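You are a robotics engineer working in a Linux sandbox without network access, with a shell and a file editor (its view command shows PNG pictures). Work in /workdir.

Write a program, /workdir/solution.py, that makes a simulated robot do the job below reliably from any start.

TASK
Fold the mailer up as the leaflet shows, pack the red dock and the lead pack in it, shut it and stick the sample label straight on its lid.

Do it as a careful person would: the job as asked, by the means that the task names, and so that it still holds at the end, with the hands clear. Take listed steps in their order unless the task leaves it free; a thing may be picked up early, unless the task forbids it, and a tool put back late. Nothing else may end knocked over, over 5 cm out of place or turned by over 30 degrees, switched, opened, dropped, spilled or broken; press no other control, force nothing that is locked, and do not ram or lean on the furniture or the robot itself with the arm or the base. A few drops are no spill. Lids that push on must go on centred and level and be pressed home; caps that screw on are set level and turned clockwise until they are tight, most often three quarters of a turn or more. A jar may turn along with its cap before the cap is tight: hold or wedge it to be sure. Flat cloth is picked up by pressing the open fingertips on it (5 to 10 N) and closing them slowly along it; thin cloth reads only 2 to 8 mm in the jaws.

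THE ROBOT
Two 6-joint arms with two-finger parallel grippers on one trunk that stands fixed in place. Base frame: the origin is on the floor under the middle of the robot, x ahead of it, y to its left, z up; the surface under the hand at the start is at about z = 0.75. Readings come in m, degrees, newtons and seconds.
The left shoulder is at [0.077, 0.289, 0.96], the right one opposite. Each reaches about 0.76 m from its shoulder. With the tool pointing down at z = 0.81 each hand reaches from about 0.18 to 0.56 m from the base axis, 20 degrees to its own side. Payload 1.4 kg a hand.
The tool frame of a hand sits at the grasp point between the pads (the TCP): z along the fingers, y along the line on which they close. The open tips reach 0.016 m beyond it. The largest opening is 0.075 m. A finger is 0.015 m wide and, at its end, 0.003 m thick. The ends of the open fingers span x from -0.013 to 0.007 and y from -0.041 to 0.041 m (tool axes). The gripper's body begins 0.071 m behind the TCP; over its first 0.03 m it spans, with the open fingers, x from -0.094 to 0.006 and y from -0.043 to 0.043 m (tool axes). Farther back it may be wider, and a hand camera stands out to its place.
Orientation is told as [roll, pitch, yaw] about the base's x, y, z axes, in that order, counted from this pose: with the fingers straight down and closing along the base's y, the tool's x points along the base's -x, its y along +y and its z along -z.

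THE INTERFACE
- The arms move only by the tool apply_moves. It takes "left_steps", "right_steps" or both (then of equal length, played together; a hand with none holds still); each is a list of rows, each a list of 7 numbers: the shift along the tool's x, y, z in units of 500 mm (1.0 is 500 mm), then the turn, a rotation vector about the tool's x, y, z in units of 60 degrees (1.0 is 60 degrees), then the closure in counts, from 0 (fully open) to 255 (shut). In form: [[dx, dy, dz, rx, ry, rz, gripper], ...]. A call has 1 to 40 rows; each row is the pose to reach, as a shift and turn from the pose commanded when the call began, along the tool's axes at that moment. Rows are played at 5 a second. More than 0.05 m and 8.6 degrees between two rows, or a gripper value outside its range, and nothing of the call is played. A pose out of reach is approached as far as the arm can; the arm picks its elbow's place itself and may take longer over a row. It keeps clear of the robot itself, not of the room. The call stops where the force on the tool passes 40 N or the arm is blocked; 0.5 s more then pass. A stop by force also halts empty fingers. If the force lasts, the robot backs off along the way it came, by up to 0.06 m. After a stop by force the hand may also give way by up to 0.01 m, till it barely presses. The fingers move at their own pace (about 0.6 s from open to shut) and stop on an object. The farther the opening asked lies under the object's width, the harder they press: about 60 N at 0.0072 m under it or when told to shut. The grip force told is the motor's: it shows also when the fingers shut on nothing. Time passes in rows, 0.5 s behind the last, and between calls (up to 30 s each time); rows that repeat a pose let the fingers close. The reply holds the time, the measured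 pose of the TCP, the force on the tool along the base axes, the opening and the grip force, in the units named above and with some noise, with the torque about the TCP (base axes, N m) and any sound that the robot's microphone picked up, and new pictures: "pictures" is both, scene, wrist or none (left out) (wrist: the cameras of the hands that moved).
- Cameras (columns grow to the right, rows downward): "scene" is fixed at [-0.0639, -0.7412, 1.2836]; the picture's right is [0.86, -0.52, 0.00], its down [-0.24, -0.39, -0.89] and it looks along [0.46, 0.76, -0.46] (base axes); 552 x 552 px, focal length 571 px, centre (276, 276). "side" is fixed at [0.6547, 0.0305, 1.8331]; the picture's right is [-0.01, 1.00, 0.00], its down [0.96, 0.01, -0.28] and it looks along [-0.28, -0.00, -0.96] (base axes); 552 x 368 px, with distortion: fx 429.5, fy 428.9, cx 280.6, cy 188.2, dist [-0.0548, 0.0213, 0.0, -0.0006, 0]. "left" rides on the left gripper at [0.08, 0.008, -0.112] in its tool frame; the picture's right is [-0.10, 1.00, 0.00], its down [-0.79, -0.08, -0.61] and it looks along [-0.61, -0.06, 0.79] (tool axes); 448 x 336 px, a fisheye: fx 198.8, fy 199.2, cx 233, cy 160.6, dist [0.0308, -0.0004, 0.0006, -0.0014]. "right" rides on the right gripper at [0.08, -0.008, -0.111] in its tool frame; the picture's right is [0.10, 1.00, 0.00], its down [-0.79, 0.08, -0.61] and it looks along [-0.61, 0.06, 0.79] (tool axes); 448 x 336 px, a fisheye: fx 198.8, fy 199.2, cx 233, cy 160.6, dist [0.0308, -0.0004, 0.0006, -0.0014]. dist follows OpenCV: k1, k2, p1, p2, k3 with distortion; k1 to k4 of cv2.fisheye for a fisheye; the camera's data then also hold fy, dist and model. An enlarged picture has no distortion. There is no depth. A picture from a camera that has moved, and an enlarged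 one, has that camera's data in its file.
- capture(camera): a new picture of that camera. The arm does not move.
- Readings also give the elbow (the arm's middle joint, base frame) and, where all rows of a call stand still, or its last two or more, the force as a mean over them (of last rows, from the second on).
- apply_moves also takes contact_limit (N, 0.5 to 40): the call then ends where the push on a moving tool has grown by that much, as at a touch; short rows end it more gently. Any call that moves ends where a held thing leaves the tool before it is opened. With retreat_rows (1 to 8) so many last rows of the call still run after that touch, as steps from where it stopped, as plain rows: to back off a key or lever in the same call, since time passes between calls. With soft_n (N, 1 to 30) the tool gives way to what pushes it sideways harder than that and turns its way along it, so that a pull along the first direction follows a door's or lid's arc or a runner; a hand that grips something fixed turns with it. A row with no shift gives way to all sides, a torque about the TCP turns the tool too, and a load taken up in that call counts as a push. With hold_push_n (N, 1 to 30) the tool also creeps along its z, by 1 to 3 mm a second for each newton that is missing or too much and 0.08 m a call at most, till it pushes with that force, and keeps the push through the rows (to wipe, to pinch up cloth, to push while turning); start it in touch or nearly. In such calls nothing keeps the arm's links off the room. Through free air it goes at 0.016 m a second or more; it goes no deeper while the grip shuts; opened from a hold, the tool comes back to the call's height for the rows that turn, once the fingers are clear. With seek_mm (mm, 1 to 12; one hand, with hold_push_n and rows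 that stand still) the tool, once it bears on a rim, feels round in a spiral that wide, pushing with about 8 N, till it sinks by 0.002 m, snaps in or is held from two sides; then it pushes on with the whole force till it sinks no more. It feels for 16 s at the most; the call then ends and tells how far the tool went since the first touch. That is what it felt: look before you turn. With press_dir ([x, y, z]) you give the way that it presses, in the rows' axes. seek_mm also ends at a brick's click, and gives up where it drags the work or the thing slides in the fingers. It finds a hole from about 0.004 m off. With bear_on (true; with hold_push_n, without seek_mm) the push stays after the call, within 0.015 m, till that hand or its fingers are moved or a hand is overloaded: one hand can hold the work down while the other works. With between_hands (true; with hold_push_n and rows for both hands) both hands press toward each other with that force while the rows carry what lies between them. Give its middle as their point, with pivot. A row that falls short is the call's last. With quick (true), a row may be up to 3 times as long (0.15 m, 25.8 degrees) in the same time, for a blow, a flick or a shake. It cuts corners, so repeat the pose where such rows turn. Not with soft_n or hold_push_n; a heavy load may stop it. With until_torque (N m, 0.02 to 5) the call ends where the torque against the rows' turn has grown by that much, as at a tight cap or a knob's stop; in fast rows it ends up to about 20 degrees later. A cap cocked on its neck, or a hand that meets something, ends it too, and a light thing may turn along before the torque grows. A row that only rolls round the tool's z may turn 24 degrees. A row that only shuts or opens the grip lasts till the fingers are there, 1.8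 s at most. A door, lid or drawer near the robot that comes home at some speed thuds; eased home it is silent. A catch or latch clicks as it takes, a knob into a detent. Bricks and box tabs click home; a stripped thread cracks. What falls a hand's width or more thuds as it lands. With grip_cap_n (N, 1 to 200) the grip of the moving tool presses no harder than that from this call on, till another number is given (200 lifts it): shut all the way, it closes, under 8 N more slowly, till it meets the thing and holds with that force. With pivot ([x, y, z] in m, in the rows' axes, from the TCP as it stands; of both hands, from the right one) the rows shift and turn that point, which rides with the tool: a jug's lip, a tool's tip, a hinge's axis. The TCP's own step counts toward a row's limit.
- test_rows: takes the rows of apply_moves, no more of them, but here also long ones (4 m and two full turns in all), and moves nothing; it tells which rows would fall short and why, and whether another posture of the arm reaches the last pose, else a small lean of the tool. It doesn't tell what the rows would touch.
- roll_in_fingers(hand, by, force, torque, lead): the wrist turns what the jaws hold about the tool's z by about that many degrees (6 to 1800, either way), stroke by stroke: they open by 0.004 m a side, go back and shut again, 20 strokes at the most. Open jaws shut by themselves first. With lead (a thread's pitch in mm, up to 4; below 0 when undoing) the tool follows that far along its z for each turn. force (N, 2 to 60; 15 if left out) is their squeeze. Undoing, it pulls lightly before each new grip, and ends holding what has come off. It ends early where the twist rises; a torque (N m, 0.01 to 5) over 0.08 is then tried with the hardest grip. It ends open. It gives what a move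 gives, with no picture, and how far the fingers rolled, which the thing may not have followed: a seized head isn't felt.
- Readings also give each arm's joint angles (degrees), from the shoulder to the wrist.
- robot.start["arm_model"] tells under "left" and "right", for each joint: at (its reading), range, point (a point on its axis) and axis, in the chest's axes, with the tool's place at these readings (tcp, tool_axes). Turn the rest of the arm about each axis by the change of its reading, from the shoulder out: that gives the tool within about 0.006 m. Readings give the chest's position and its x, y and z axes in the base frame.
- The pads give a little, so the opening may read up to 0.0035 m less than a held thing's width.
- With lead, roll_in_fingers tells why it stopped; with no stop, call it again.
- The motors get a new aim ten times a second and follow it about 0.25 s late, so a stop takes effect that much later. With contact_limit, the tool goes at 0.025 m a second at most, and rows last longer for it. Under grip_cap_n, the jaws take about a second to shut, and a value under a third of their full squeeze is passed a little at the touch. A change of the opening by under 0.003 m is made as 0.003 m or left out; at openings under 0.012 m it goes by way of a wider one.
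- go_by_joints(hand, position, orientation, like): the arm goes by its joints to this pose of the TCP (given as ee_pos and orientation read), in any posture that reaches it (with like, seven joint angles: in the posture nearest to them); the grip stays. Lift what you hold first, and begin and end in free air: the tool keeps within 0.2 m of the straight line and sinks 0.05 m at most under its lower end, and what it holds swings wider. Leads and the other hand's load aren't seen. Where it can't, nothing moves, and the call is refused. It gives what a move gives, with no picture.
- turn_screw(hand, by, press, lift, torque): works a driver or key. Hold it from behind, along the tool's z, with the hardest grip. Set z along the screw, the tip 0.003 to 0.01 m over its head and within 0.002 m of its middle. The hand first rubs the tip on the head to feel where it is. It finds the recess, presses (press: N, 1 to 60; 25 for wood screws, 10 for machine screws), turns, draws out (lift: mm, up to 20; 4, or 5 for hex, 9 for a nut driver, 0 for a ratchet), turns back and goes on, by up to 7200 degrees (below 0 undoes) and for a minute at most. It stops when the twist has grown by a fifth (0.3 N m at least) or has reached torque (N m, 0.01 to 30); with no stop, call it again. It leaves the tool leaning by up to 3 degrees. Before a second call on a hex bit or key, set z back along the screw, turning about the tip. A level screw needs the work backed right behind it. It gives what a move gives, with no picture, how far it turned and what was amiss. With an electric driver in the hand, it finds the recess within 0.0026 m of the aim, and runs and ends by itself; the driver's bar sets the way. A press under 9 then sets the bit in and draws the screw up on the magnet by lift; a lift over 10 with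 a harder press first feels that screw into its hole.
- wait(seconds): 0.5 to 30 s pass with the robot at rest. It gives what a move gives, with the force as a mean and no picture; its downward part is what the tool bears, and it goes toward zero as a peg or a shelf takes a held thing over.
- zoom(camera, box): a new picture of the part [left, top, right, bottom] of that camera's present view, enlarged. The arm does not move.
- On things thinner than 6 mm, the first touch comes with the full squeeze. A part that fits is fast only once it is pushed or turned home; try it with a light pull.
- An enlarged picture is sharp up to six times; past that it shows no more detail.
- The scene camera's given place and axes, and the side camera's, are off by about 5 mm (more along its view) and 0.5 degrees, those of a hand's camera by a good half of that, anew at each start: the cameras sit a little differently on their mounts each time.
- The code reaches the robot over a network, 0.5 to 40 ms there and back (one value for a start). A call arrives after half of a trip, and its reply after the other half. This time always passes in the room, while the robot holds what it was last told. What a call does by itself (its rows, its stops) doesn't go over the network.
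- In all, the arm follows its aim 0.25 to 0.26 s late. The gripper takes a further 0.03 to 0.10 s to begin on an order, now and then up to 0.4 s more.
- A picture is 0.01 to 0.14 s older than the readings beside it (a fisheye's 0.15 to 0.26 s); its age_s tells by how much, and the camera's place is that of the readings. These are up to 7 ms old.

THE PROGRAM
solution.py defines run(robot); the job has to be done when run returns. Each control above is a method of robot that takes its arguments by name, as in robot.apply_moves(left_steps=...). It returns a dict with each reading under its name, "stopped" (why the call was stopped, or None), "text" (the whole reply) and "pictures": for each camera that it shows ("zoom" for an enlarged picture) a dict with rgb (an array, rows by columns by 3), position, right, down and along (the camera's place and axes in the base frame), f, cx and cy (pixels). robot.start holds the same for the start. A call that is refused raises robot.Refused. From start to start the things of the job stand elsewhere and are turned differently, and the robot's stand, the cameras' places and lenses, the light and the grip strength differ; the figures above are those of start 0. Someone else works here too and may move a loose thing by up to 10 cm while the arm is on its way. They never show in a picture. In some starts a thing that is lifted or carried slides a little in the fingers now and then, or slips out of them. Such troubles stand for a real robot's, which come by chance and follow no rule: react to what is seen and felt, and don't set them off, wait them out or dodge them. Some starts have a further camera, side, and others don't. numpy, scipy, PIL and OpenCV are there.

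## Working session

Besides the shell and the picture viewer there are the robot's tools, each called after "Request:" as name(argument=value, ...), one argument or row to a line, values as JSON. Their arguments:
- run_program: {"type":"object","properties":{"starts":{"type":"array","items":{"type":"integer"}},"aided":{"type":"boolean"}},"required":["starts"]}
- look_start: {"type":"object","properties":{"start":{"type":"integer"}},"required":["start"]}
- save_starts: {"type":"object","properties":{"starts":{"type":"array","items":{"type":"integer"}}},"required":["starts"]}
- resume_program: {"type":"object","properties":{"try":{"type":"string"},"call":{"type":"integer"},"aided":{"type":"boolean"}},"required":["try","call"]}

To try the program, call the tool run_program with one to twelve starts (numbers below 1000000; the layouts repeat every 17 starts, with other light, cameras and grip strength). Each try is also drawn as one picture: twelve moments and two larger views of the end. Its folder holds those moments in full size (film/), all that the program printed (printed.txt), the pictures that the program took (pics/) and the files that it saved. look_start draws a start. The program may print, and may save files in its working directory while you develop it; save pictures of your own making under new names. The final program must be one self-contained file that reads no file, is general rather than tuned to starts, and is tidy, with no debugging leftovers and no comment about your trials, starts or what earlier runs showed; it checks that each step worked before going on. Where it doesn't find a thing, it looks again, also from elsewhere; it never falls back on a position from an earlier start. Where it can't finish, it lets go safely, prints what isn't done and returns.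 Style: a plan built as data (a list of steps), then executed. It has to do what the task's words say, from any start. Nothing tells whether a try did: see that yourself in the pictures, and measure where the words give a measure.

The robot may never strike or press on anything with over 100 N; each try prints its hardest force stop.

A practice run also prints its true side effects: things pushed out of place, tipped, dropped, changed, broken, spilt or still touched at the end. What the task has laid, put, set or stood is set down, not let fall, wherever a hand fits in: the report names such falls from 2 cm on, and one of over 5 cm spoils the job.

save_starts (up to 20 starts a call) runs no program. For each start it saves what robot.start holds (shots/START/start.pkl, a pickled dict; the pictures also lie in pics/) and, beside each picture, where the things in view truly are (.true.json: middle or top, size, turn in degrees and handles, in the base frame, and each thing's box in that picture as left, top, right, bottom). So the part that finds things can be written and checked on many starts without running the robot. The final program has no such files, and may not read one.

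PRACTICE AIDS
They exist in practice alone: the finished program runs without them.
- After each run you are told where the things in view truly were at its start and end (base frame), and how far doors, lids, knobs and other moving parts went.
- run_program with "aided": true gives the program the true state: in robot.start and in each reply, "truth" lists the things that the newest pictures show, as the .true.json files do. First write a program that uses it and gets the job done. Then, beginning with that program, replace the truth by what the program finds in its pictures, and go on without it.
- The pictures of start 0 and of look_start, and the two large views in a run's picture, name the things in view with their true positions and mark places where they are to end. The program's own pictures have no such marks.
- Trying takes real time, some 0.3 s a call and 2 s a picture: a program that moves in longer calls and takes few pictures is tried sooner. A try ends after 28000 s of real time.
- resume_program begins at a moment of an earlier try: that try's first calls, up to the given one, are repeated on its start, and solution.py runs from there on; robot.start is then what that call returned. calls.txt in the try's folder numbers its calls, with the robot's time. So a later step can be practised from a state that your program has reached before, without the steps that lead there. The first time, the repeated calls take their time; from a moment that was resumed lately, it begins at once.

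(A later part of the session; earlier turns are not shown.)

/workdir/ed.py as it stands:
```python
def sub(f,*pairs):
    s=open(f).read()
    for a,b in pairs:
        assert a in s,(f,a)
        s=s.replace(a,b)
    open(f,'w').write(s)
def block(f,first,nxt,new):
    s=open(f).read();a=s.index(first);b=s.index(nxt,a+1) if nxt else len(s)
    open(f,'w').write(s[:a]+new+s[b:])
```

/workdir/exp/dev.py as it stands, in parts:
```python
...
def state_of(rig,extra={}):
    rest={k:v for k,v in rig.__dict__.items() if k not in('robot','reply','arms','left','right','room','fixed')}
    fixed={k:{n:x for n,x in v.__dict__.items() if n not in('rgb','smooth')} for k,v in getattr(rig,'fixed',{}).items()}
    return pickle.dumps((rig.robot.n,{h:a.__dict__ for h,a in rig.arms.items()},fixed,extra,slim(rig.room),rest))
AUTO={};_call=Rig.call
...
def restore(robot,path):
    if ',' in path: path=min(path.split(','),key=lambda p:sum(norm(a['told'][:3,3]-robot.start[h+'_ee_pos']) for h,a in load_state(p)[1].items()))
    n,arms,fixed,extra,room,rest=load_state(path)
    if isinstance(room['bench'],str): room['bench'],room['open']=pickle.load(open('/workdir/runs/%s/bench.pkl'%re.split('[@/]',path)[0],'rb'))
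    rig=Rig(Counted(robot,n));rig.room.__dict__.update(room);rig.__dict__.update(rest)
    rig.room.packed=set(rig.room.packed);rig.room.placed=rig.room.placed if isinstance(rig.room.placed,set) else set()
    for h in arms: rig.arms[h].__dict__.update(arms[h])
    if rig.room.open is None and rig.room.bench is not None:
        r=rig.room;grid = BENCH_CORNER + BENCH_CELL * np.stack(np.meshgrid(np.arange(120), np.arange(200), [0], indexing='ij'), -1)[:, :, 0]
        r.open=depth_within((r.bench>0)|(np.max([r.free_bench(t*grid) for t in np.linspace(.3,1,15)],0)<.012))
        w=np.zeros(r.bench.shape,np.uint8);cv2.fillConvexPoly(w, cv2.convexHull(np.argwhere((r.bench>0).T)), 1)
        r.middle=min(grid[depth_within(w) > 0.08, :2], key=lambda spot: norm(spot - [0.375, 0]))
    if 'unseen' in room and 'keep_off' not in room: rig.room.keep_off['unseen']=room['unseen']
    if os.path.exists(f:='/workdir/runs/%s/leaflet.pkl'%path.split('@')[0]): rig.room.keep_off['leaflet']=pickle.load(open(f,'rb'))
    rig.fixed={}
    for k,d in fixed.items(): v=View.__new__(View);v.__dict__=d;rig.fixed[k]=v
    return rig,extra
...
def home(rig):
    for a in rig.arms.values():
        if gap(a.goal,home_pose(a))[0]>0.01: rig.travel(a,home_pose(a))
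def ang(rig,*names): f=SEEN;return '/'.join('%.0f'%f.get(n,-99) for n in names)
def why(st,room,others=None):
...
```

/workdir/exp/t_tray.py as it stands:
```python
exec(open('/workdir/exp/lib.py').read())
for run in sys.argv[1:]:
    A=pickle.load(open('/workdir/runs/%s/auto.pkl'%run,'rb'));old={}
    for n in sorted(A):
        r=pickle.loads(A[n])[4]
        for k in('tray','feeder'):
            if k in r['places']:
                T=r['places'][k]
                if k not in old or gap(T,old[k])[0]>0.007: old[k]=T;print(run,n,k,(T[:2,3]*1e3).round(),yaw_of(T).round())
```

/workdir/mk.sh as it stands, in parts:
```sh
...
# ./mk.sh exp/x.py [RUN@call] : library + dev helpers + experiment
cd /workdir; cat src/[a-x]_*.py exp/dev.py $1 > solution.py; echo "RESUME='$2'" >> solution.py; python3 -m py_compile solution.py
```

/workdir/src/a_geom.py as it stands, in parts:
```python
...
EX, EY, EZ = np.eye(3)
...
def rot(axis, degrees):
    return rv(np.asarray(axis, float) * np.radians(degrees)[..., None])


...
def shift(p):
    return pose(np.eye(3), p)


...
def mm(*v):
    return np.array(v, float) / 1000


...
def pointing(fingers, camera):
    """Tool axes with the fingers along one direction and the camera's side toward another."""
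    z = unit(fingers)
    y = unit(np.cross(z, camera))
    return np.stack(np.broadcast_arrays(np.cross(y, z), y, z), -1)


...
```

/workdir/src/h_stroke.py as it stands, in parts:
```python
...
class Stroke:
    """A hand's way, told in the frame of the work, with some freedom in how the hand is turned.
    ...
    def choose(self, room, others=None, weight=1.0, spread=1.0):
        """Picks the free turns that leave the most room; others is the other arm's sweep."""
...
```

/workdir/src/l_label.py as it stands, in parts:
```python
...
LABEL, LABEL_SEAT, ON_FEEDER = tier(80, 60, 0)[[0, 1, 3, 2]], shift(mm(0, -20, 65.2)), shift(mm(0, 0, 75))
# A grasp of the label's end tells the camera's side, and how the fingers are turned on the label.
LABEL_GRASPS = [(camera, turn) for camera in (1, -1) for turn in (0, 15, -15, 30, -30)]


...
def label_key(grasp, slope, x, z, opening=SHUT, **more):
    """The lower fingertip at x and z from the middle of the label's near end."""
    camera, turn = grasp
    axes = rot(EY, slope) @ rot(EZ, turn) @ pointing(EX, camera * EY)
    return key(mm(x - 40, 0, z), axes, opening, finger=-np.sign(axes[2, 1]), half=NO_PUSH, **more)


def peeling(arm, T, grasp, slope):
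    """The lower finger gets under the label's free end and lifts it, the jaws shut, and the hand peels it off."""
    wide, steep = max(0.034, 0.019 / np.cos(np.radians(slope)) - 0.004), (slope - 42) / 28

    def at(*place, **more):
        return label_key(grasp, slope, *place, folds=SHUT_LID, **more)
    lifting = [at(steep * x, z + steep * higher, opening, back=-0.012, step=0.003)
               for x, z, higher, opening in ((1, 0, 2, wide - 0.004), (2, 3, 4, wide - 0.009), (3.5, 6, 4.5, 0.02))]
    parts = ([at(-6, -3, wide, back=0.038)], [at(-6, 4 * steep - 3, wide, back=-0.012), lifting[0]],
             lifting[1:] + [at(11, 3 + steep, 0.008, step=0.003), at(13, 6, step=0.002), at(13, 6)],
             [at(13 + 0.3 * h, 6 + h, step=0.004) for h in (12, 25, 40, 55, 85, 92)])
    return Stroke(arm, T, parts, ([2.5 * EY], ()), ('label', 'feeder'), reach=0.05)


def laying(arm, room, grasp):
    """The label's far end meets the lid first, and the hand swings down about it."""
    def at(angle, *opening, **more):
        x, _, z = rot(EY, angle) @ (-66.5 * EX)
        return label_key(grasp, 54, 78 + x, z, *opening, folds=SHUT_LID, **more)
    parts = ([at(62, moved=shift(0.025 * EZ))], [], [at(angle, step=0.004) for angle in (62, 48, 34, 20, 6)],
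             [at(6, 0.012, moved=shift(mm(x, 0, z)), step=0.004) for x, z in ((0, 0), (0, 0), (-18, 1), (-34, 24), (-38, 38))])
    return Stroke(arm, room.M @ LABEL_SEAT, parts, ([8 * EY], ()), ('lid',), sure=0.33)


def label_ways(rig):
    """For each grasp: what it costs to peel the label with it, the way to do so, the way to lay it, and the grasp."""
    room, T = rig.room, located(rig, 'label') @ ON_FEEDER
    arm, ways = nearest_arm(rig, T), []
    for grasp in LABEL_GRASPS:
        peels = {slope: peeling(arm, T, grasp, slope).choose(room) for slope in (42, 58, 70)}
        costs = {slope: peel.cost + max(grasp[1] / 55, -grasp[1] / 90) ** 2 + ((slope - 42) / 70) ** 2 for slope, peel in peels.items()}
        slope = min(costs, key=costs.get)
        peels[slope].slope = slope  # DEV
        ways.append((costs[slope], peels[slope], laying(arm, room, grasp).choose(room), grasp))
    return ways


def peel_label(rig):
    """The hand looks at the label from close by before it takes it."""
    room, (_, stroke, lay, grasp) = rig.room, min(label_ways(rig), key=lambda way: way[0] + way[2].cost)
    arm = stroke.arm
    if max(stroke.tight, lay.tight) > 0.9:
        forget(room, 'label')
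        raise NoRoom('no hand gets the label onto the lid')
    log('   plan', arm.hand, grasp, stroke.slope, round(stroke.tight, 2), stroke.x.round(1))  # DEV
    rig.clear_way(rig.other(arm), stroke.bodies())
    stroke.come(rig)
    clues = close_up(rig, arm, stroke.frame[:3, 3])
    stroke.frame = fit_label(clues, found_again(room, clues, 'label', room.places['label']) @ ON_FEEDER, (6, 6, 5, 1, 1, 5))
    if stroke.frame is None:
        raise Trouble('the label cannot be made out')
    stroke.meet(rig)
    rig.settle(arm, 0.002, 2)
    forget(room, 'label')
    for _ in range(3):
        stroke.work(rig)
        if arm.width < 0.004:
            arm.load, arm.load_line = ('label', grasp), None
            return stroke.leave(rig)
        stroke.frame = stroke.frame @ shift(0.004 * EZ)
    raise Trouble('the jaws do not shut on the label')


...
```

View /workdir/v/a.png

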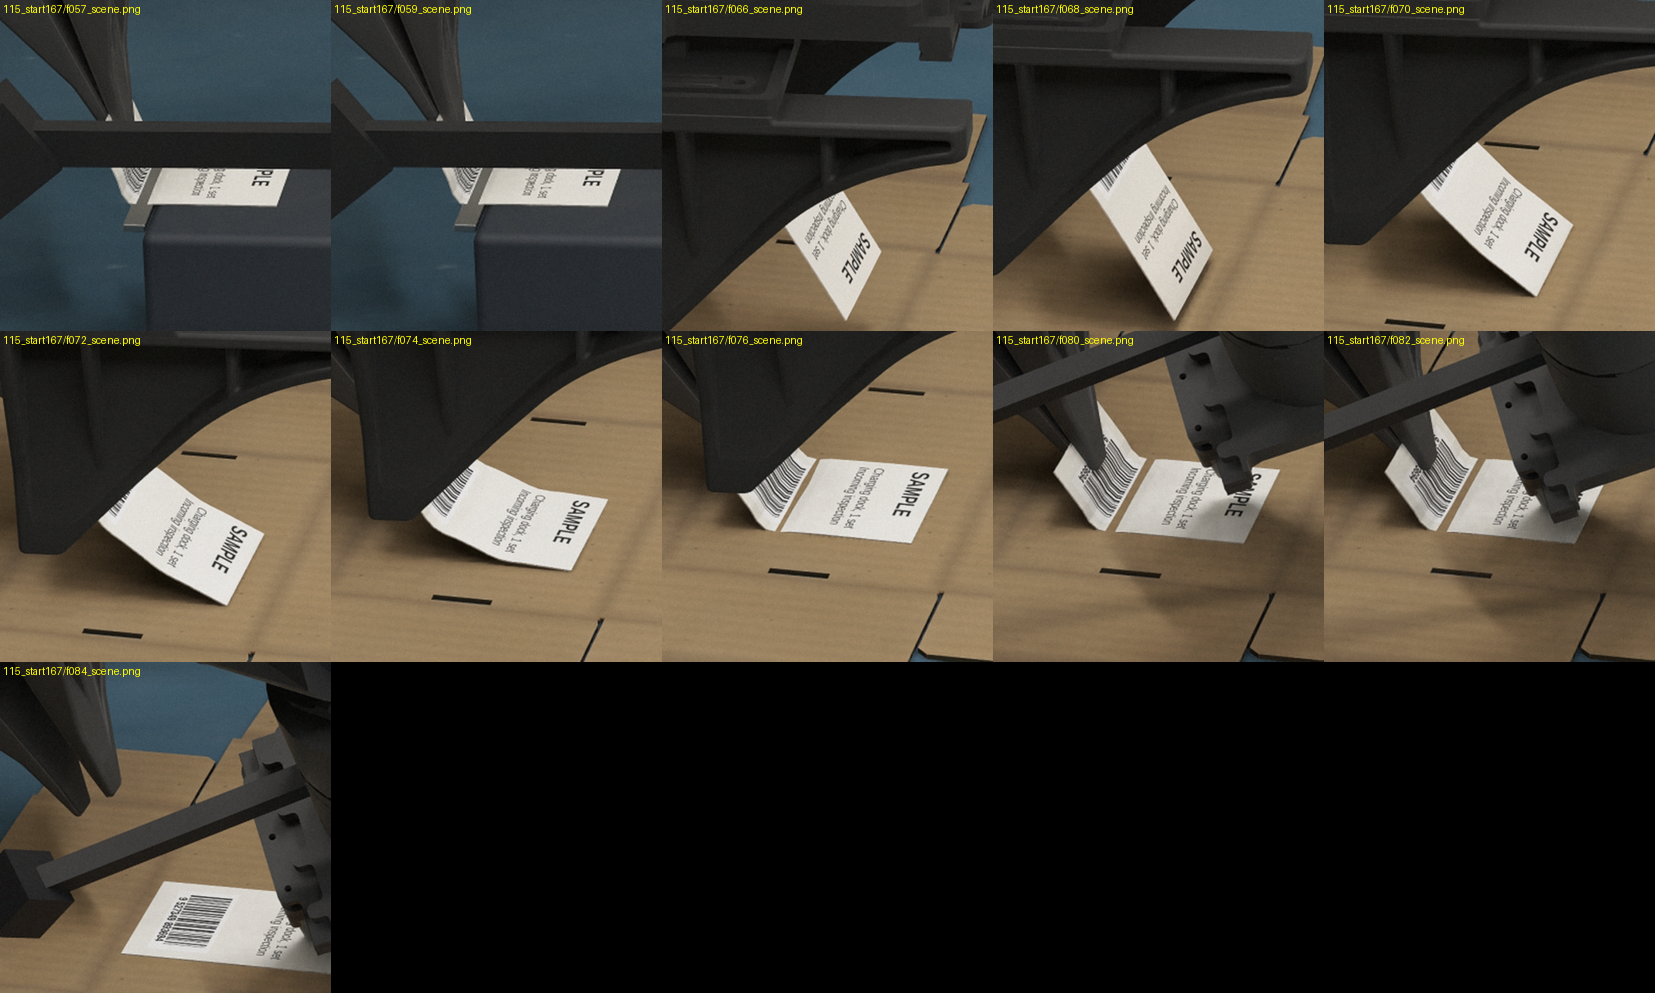

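```bash
cd /workdir && cat > /tmp/e1.py <<'E'
from ed import *
sub('src/l_label.py',
("""# A grasp of the label's end tells the camera's side, and how the fingers are turned on the label.
LABEL_GRASPS = [(camera, turn) for camera in (1, -1) for turn in (0, 15, -15, 30, -30)]
""","""# A grasp of the label's end: the camera's side, how the fingers are turned on the label, and how steep they come at it, from 0 to 1.
Grasp = namedtuple('Grasp', 'camera turn steep')
LABEL_GRASPS = [[Grasp(camera, turn, steep) for steep in (0, 0.57, 1)] for camera in (1, -1) for turn in (0, 15, -15, 30, -30)]
"""),
("""    camera, turn = grasp
    axes = rot(EY, slope) @ rot(EZ, turn) @ pointing(EX, camera * EY)""","""    axes = rot(EY, slope) @ rot(EZ, grasp.turn) @ pointing(EX, grasp.camera * EY)"""),
("def peeling(arm, T, grasp, slope):","def peeling(arm, T, grasp):"),
("    wide, steep = max(0.034, 0.019 / np.cos(np.radians(slope)) - 0.004), (slope - 42) / 28\n",
 "    steep, slope = grasp.steep, 42 + 28 * grasp.steep\n    wide = max(0.034, 0.019 / np.cos(np.radians(slope)) - 0.004)\n"),
("and the hand swings down about it.","and the hand swings down about it. A steep grasp has more of it in the jaws."),
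("Stroke(arm, room.M @ LABEL_SEAT, parts,","Stroke(arm, room.M @ LABEL_SEAT @ shift(mm(5 * grasp.steep, 2 * grasp.camera - 2, 0)), parts,"),
("""    for grasp in LABEL_GRASPS:
        peels = {slope: peeling(arm, T, grasp, slope).choose(room) for slope in (42, 58, 70)}
        costs = {slope: peel.cost + max(grasp[1] / 55, -grasp[1] / 90) ** 2 + ((slope - 42) / 70) ** 2 for slope, peel in peels.items()}
        slope = min(costs, key=costs.get)
        peels[slope].slope = slope  # DEV
        ways.append((costs[slope], peels[slope], laying(arm, room, grasp).choose(room), grasp))
""","""    for grasps in LABEL_GRASPS:
        peels = {grasp: peeling(arm, T, grasp).choose(room) for grasp in grasps}
        costs = {grasp: peel.cost + max(grasp.turn / 55, -grasp.turn / 90) ** 2 + (0.4 * grasp.steep) ** 2 for grasp, peel in peels.items()}
        grasp = min(costs, key=costs.get)
        ways.append((costs[grasp], peels[grasp], laying(arm, room, grasp).choose(room), grasp))
"""),
("grasp, stroke.slope, round","tuple(grasp), round"))
sub('exp/dev.py',("{h:a.__dict__ for h,a in rig.arms.items()},fixed,extra,slim","{h:dict(a.__dict__,load=a.load and (a.load[0],tuple(a.load[1]) if a.load[0]=='label' else a.load[1])) for h,a in rig.arms.items()},fixed,extra,slim"),
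("    if rig.room.open is None and","    for a in rig.arms.values():\n        if a.load and a.load[0]=='label': a.load=('label',Grasp(*(*a.load[1],0)[:3]))\n    if rig.room.open is None and"))
E
PYTHONPATH=. python3 /tmp/e1.py; cat exp/t_stop.py; python3 exp/t_stop.py 114_start135; python3 exp/t_stop.py 114_start118;  python3 exp/t_stop.py 114_start156; python3 exp/t_tray.py 114_start118; grep -n "LINKS\|^FINGER\|^HAND\|RADII" src/b_kin.py; sed -n '/^FINGER/,$p' src/b_kin.py
```

```text
exec(open('/workdir/exp/lib.py').read())
import itertools
class R: start=shot(3)[0];Refused=Exception
S=np.array(list(itertools.product((1,-1),repeat=6)))
def ghost(h,q):
    P,A,T=joint_lines(h,q);J=np.concatenate([np.cross(A,T[:3,3]-P),A],-1);G=np.linalg.inv(J)[:3]*FRICTION*STIFFNESS
    return norm(S@G.T).max(),norm(G.T)
allv=[]
for d in sorted(sum((glob.glob('/workdir/runs/%s*'%p) for p in sys.argv[1:]),[])):
    A=pickle.load(open(d+'/auto.pkl','rb'));t=open(d+'/log.txt').read()
    for m in re.finditer(r'! (\d+) stopped in row (\d+) \((\w+) hand\): (the force.*? at (\d+)|the arm was blocked)',t):
        a=pickle.loads(A[int(m[1])])[1][m[3]];g=ghost(m[3],a['q'])
        print(d[14:].replace('start',''),m[1],re.findall('## (.*)',t[:m.start()])[-1][:22],'row',m[2],m[5],'ghost %.0f'%g[0],g[1].round(),np.degrees(a['q']).round(),'z%.0f'%(a['told'][2,3]*1e3-750))
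    for n in list(A)[::9]:
        for h,a in pickle.loads(A[n])[1].items(): allv.append(ghost(h,a['q'])[0])
print(np.percentile(allv,[50,90,99,100]))
114_135 88 raise the front wall row 39 None ghost 34 [ 1. 15. 18.  1.  0.  0.] [ 58.  84.  36.   7. 106.  67.] z-10
114_135 91 raise the front wall row 8 None ghost 35 [ 1. 16. 19.  1.  0.  0.] [ 58.  85.  36.   5. 106.  68.] z-7
114_135 216 lift a wing row 38 None ghost 31 [ 1. 14. 16.  1.  0.  0.] [ 57.  83.  38.   8.  77. -59.] z-10
114_135 219 lift a wing row 8 None ghost 34 [ 1. 15. 18.  1.  0.  0.] [ 57.  83.  36.  10.  77. -59.] z-10
114_135 229 lift a wing row 38 None ghost 36 [ 1. 16. 19.  1.  0.  0.] [ 58.  84.  35.   9.  81. -57.] z-10
114_135 232 lift a wing row 8 None ghost 37 [ 1. 16. 19.  1.  0.  0.] [ 58.  85.  35.   8.  81. -58.] z-10
[10.904 31.227 75.089 79.405]
114_118 88 raise the front wall row 3 None ghost 31 [ 1. 14. 16.  1.  0.  0.] [ 61.  85.  39.  -1.  92. -58.] z-13
114_118 91 raise the front wall row 8 None ghost 36 [ 1. 16. 19.  1.  0.  0.] [ 61.  86.  35.   2.  94. -58.] z-11
114_118 214 raise the front wall row 38 None ghost 35 [ 1. 16. 19.  1.  0.  0.] [ 57.  84.  36.   9. 102.  61.] z-8
[10.99  32.548 56.671 59.483]
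114_156 409 roll in the left wall row 9 40 ghost 10 [2. 6. 4. 1. 0. 0.] [  3.  28. 130.  -1.  67.  13.] z3
[10.151 12.172 23.552 30.601]
114_start118 33 tray [620. 225.] -42.0
114_start118 33 feeder [ 34. 606.] 59.0
114_start118 87 tray [615. 230.] -42.0
114_start118 261 tray [640. 235.] -51.0
87:FINGER = np.concatenate([beads((3, 1.3, -3), (2, 3, -28), (2.5, 4.5), 4), beads((-3, 1.3, -3), (-13, 3, -28), (2.5, 4.5), 4),
90:HAND = np.concatenate([beads((-45, 0, -150), (-45, 0, -125), 34, 2), beads((84, 0, -135), (84, 0, -135), 21, 1),
93:LINKS = {4: beads((20, 305, 1543), (20, 270, 1543), 38, 2), 3: beads((-20, 300, 1500), (-45, 300, 1543), 40, 2),
95:RADII = np.concatenate([FINGER, FINGER, HAND, *LINKS.values()])[:, 3]
96:FROM_TIP = np.r_[-FINGER[:, 2], -FINGER[:, 2], -HAND[:, 2], np.full(sum(map(len, LINKS.values())), 0.2)]
105:                          + [apply(T[..., j, :, :], balls[:, :3] * [1, SIDE[hand], 1]) for j, balls in LINKS.items()], -2)
FINGER = np.concatenate([beads((3, 1.3, -3), (2, 3, -28), (2.5, 4.5), 4), beads((-3, 1.3, -3), (-13, 3, -28), (2.5, 4.5), 4),
                         beads((-1, 5, -42), (-5, 10, -66), (7, 12), 3), beads((-23, 5, -42), (-62, 10, -68), (7, 12), 4),
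                         beads((-82, 11, -83), (-8, 11, -83), 14, 4)])
HAND = np.concatenate([beads((-45, 0, -150), (-45, 0, -125), 34, 2), beads((84, 0, -135), (84, 0, -135), 21, 1),
                       beads((5, 0, -150), (52, 0, -141), 11, 3), beads((-85, 0, -115), (-85, 0, -115), 24, 1)]
                      + [beads((-76, y, -102), (-12, y, -102), 19, 3) for y in (-29, 0, 29)])
LINKS = {4: beads((20, 305, 1543), (20, 270, 1543), 38, 2), 3: beads((-20, 300, 1500), (-45, 300, 1543), 40, 2),
         2: beads((20, 300, 1469), (20, 300, 1224), 42, 7), 1: beads((80, 300, 1224), (80, 300, 1030), 48, 4)}
RADII = np.concatenate([FINGER, FINGER, HAND, *LINKS.values()])[:, 3]
FROM_TIP = np.r_[-FINGER[:, 2], -FINGER[:, 2], -HAND[:, 2], np.full(sum(map(len, LINKS.values())), 0.2)]


def arm_balls(hand, q, opening):
    """Centres of the arm's balls."""
    T = link_moves(hand, q)
    finger = FINGER[:, :3] + np.asarray(opening, float)[..., None, None] * EY / 2
    tool = T[..., 5, :, :] @ CHAIN[hand][2]
    return np.concatenate([apply(tool, finger), apply(tool, finger * [1, -1, 1]), apply(tool, HAND[:, :3])]
                          + [apply(T[..., j, :, :], balls[:, :3] * [1, SIDE[hand], 1]) for j, balls in LINKS.items()], -2)
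```

```bash
cd /workdir && ls && cat final.py && wc -l src/*.py && diff -rq src old/src_114; ls runs | tail -30
```

```text
__pycache__
dr.sh
dry.py
ears.py
ed.py
ends.py
exp
film.py
final.py
kinks.py
last.sh
lids.py
log.txt
mk.sh
mont.py
old
pic.py
pics
pl.sh
rolls.py
runs
shots
solution.py
src
st.py
start0
sum.sh
unused.py
v
import glob,re,sys,subprocess
t=''.join(open(f).read() for f in sorted(glob.glob('/workdir/src/[a-x]_*.py')))
t=''.join(l for l in t.splitlines(True) if '# DEV' not in l)
t=re.sub(r'\n{4,}','\n\n\n',t).strip('\n')+'\n'
out=sys.argv[1] if len(sys.argv)>1 else '/workdir/solution.py'
open(out,'w').write(t)
compile(t,out,'exec')
print(len(t.splitlines()),'lines', re.findall(r'\b(?:log|dump|snap|why|report|STEP|SEEN|tstr|pickle|rel|ang)\b[\(\[\.]',t))
   129 src/a_geom.py
   107 src/b_kin.py
    78 src/c_cam.py
   136 src/d_blank.py
    96 src/e_room.py
   293 src/f_rig.py
   108 src/g_acalib.py
   312 src/g_track.py
   233 src/g_zsurvey.py
   185 src/h_stroke.py
   545 src/i_fold.py
   113 src/j_lid.py
   134 src/k_pack.py
   201 src/l_label.py
   142 src/p_plan.py
  2812 total
Files src/l_label.py and old/src_114/l_label.py differ
108_start67
109_start67
110_start101
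110_start138
110_start141
110_start142
110_start143
110_start144
110_start146
110_start147
110_start150
110_start151
110_start154
110_start84
111_start150
112_start150
113_start150
114_start118
114_start135
114_start153
114_start155
114_start156
114_start157
114_start159
114_start162
114_start163
114_start164
114_start165
114_start167
115_start167
```

```bash
cd /workdir && cat src/l_label.py
```

```text
# ---------------------------------------------------------------- the label
LABEL, LABEL_SEAT, ON_FEEDER = tier(80, 60, 0)[[0, 1, 3, 2]], shift(mm(0, -20, 65.2)), shift(mm(0, 0, 75))
# A grasp of the label's end: the camera's side, how the fingers are turned on the label, and how steep they come at it, from 0 to 1.
Grasp = namedtuple('Grasp', 'camera turn steep')
LABEL_GRASPS = [[Grasp(camera, turn, steep) for steep in (0, 0.57, 1)] for camera in (1, -1) for turn in (0, 15, -15, 30, -30)]


def sharpened(view, outline):
    """Points round a light patch, each moved across its outline to where the light falls off most steeply."""
    n, steps = np.linspace(0, len(outline) - 1, 80).astype(int), np.linspace(-4, 4, 17)
    outward = unit((np.roll(outline, -4, 0) - np.roll(outline, 4, 0))[n, ::-1] * [-1, 1] + 1e-6)
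    light = view.colours(outline[n, None] + steps[:, None] * outward[:, None]).sum(-1)
    fall = np.maximum(-np.gradient(light, axis=1), 1) ** 2
    return outline[n] + (fall @ steps / fall.sum(1))[:, None] * outward


def fit_label(clues, T, spread):
    """The label's pose near T, from its outline in the pictures, or None. spread tells how far it may be shifted (mm) and turned."""
    def placed(x):
        return T @ pose(rv(np.radians((x * spread)[3:])), (x * spread)[:3] / 1000)

    def misfit(x, view, rays):
        corners = apply(placed(x), LABEL) - view.T[:3, 3]
        sides, middle = unit(np.cross(corners, np.roll(corners, -1, 0))), corners.mean(0)
        return 1000 * norm(T[:3, 3] - view.T[:3, 3]) * (rays @ sides.T * -np.sign(sides @ middle)).max(1)

    def fit(seen):
        x = np.zeros(6)
        for loss in ('soft_l1', 'cauchy'):
            x = least_squares(lambda x: np.concatenate([0.3 * x] + [misfit(x, *s) for s in seen]), x, loss=loss, f_scale=0.5, max_nfev=15).x
        return x
    seen = []
    for c in clues:
        expected, found = c.view.project(apply(T, LABEL)), [(0.55, None)]
        area = cv2.contourArea(np.float32(expected)) + 1
        for outline in outlines(c, sheets):
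            if 0.6 < cv2.contourArea(outline) / area < 1.5 and norm(outline.mean(0) - expected.mean(0)) ** 2 < area:
                sight = c.view, c.view.rays(sharpened(c.view, outline)) @ c.view.T[:3, :3].T
                found.append((np.exp(-misfit(fit([sight]), *sight) ** 2).mean(), sight))
        log('   label fits', np.round(sorted(f[0] for f in found), 2))  # DEV
        seen += filter(None, [max(found, key=lambda f: f[0])[1]])
    if seen: log('   label', (fit(seen) * spread).round(1))  # DEV
    return placed(fit(seen)) if seen else None


def label_key(grasp, slope, x, z, opening=SHUT, **more):
    """The lower fingertip at x and z from the middle of the label's near end."""
    axes = rot(EY, slope) @ rot(EZ, grasp.turn) @ pointing(EX, grasp.camera * EY)
    return key(mm(x - 40, 0, z), axes, opening, finger=-np.sign(axes[2, 1]), half=NO_PUSH, **more)


def peeling(arm, T, grasp):
    """The lower finger gets under the label's free end and lifts it, the jaws shut, and the hand peels it off."""
    steep, slope = grasp.steep, 42 + 28 * grasp.steep
    wide = max(0.034, 0.019 / np.cos(np.radians(slope)) - 0.004)

    def at(*place, **more):
        return label_key(grasp, slope, *place, folds=SHUT_LID, **more)
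    lifting = [at(steep * x, z + steep * higher, opening, back=-0.012, step=0.003)
               for x, z, higher, opening in ((1, 0, 2, wide - 0.004), (2, 3, 4, wide - 0.009), (3.5, 6, 4.5, 0.02))]
    parts = ([at(-6, -3, wide, back=0.038)], [at(-6, 4 * steep - 3, wide, back=-0.012), lifting[0]],
             lifting[1:] + [at(11, 3 + steep, 0.008, step=0.003), at(13, 6, step=0.002), at(13, 6)],
             [at(13 + 0.3 * h, 6 + h, step=0.004) for h in (12, 25, 40, 55, 85, 92)])
    return Stroke(arm, T, parts, ([2.5 * EY], ()), ('label', 'feeder'), reach=0.05)


def laying(arm, room, grasp):
    """The label's far end meets the lid first, and the hand swings down about it. A steep grasp has more of it in the jaws."""
    def at(angle, *opening, **more):
        x, _, z = rot(EY, angle) @ (-66.5 * EX)
        return label_key(grasp, 54, 78 + x, z, *opening, folds=SHUT_LID, **more)
    parts = ([at(62, moved=shift(0.025 * EZ))], [], [at(angle, step=0.004) for angle in (62, 48, 34, 20, 6)],
             [at(6, 0.012, moved=shift(mm(x, 0, z)), step=0.004) for x, z in ((0, 0), (0, 0), (-18, 1), (-34, 24), (-38, 38))])
    return Stroke(arm, room.M @ LABEL_SEAT @ shift(mm(5 * grasp.steep, 2 * grasp.camera - 2, 0)), parts, ([8 * EY], ()), ('lid',), sure=0.33)


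def label_ways(rig):
    """For each grasp: what it costs to peel the label with it, the way to do so, the way to lay it, and the grasp."""
    room, T = rig.room, located(rig, 'label') @ ON_FEEDER
    arm, ways = nearest_arm(rig, T), []
    for grasps in LABEL_GRASPS:
        peels = {grasp: peeling(arm, T, grasp).choose(room) for grasp in grasps}
        costs = {grasp: peel.cost + max(grasp.turn / 55, -grasp.turn / 90) ** 2 + (0.4 * grasp.steep) ** 2 for grasp, peel in peels.items()}
        grasp = min(costs, key=costs.get)
        ways.append((costs[grasp], peels[grasp], laying(arm, room, grasp).choose(room), grasp))
    return ways


def peel_label(rig):
    """The hand looks at the label from close by before it takes it."""
    room, (_, stroke, lay, grasp) = rig.room, min(label_ways(rig), key=lambda way: way[0] + way[2].cost)
    arm = stroke.arm
    if max(stroke.tight, lay.tight) > 0.9:
        forget(room, 'label')
        raise NoRoom('no hand gets the label onto the lid')
    log('   plan', arm.hand, tuple(grasp), round(stroke.tight, 2), stroke.x.round(1))  # DEV
    rig.clear_way(rig.other(arm), stroke.bodies())
    stroke.come(rig)
    clues = close_up(rig, arm, stroke.frame[:3, 3])
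    stroke.frame = fit_label(clues, found_again(room, clues, 'label', room.places['label']) @ ON_FEEDER, (6, 6, 5, 1, 1, 5))
    if stroke.frame is None:
        raise Trouble('the label cannot be made out')
    stroke.meet(rig)
    rig.settle(arm, 0.002, 2)
    forget(room, 'label')
    for _ in range(3):
        stroke.work(rig)
        if arm.width < 0.004:
            arm.load, arm.load_line = ('label', grasp), None
            return stroke.leave(rig)
        stroke.frame = stroke.frame @ shift(0.004 * EZ)
    raise Trouble('the jaws do not shut on the label')


def pinning(arm, room):
    """Ways to pin the label on the lid, while the fingers that laid it pull free of its glue."""
    spot, strokes = apply(LABEL_SEAT, mm(16, 0, 0)), []
    for lean, swing in ((0.8, 0), (0.8, 70), (0.8, -70), (0.3, 0)):
        def at(height, **more):
            return key(spot + height * EZ, at_ease(arm, room.M, spot, lean) @ rot(EZ, swing), folds=SHUT_LID, **more)
        parts = ([at(0.03, back=0.05), at(0.01)], [at(0, push=-1.5 * EZ, step=0.0016), at(0, push=-9 * EZ)], [], [at(0.01, step=0.004), at(0.03, back=0.05)])
        strokes.append(Stroke(arm, room.M, parts, (0.7 * ANY_WAY, ()), NAMES, [mm(7, 0, 0), mm(0, 8, 0)]))
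    return strokes


def stick_label(rig):
    room = rig.room
    if not carrier(rig, 'label'):
        peel_label(rig)
    arm = carrier(rig, 'label')
    stroke = laying(arm, room, arm.load[1]).choose(room)
    hold = best_of(pinning(rig.other(arm), room), room, Sweep(stroke.bodies()[:, stroke.leaves:]))
    log('   plan', arm.hand, round(stroke.tight, 2), stroke.x.round(1), round(hold.tight, 2), hold.x.round(1))  # DEV
    rig.clear_way(hold.arm, stroke.bodies())
    stroke.begin(rig)
    stroke.work(rig)
    arm.load = None
    with contextlib.suppress(Trouble):
        hold.begin(rig)
        rig.flush()
    snap(rig)  # DEV
    stroke.leave(rig)
    rig.flush()
    snap(rig)  # DEV
    hold.leave(rig)


def return_label(rig, arm):
    stroke = laying(arm, rig.room, arm.load[1])
    stroke.frame, stroke.touching = rig.room.places['feeder'] @ ON_FEEDER, ('feeder',)
    stroke.choose(rig.room).come(rig)
    stroke.work(rig)
    arm.load = None
    stroke.leave(rig)


def dabbing(arm, room):
    """The fingertips press the label down spot by spot, from its far end on."""
    axes, spots = at_ease(arm, room.M, np.zeros(3)), [apply(room.label, mm(x, y, 0)) for x in (30, 10, -10, -30) for y in (0, 20, -20)]
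    dabs = [key(spot + height * EZ, axes, push=-push * EZ, step=step)
            for spot in spots for height, push, step in ((0.009, 0, 0.01), (0, 1.5, 0.0016), (0, 4, 1), (0, 7, 1), (0, 7, 1), (0.009, 0, 0.004))]
    parts = [key(spots[0] + height * EZ, axes) for height in (0.06, 0.03)], dabs, [], [key(spots[-1] + 0.06 * EZ, axes, step=0.015)]
    return Stroke(arm, room.M, parts, (0.4 * ANY_WAY, ()), ('lid', 'tuck', 'front', 'back', 'wing left', 'wing right'), sure=0.33)


def press_label(rig):
    perform_alone(rig, [dabbing(arm, rig.room) for arm in rig.arms.values()])
    rig.flush()
    rig.room.pressed = True


def look_at_label(rig):
    room = rig.room
    look(rig)
    T = fit_label(look_down(rig, room.M, 0.065), room.M @ LABEL_SEAT, (15, 15, 2, 1, 3, 15))
    room.label = None if T is None else flat_pose(*(inv(room.M) @ T)[:2, 3], yaw_of(inv(room.M) @ T), LABEL_SEAT[2, 3])


def to_pack(rig):
    first, second = (packing(nearest_arm(rig, located(rig, name)), rig.room, name).choose(rig.room) for name in LOADS)
    return [first], [[second]]


def to_finish(rig):
    ways, later = label_ways(rig), copy.copy(rig.room)
    later.folds = {**later.folds, 'lid': 7}
    lays = [lay for cost, _, lay, _ in ways if cost < min(way[0] for way in ways) + 0.25]
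    return lays, [[shutting(arm, later, arm.s * EY) for arm in rig.arms.values()], pinning(rig.other(lays[0].arm), later)[::3]]


def place_mailer(rig, purpose):
    """While its front wall is still a handle, the mailer goes where it leaves room round the things and for the strokes of that purpose."""
    (strokes, also), room = purpose(rig), copy.copy(rig.room)
    room.things = {**room.things, **{name: block(T, 0.15, 0.11, -0.05, 0.15) for name, T in room.places.items() if name != 'tray'}}
    M, lowest, staying = best_place(room, strokes, min(stroke.tight for stroke in strokes), also, 2.2)
    if lowest < staying - 2.5:
        carry(rig, M)
    else:
        room.placed.add(purpose.__name__)
```

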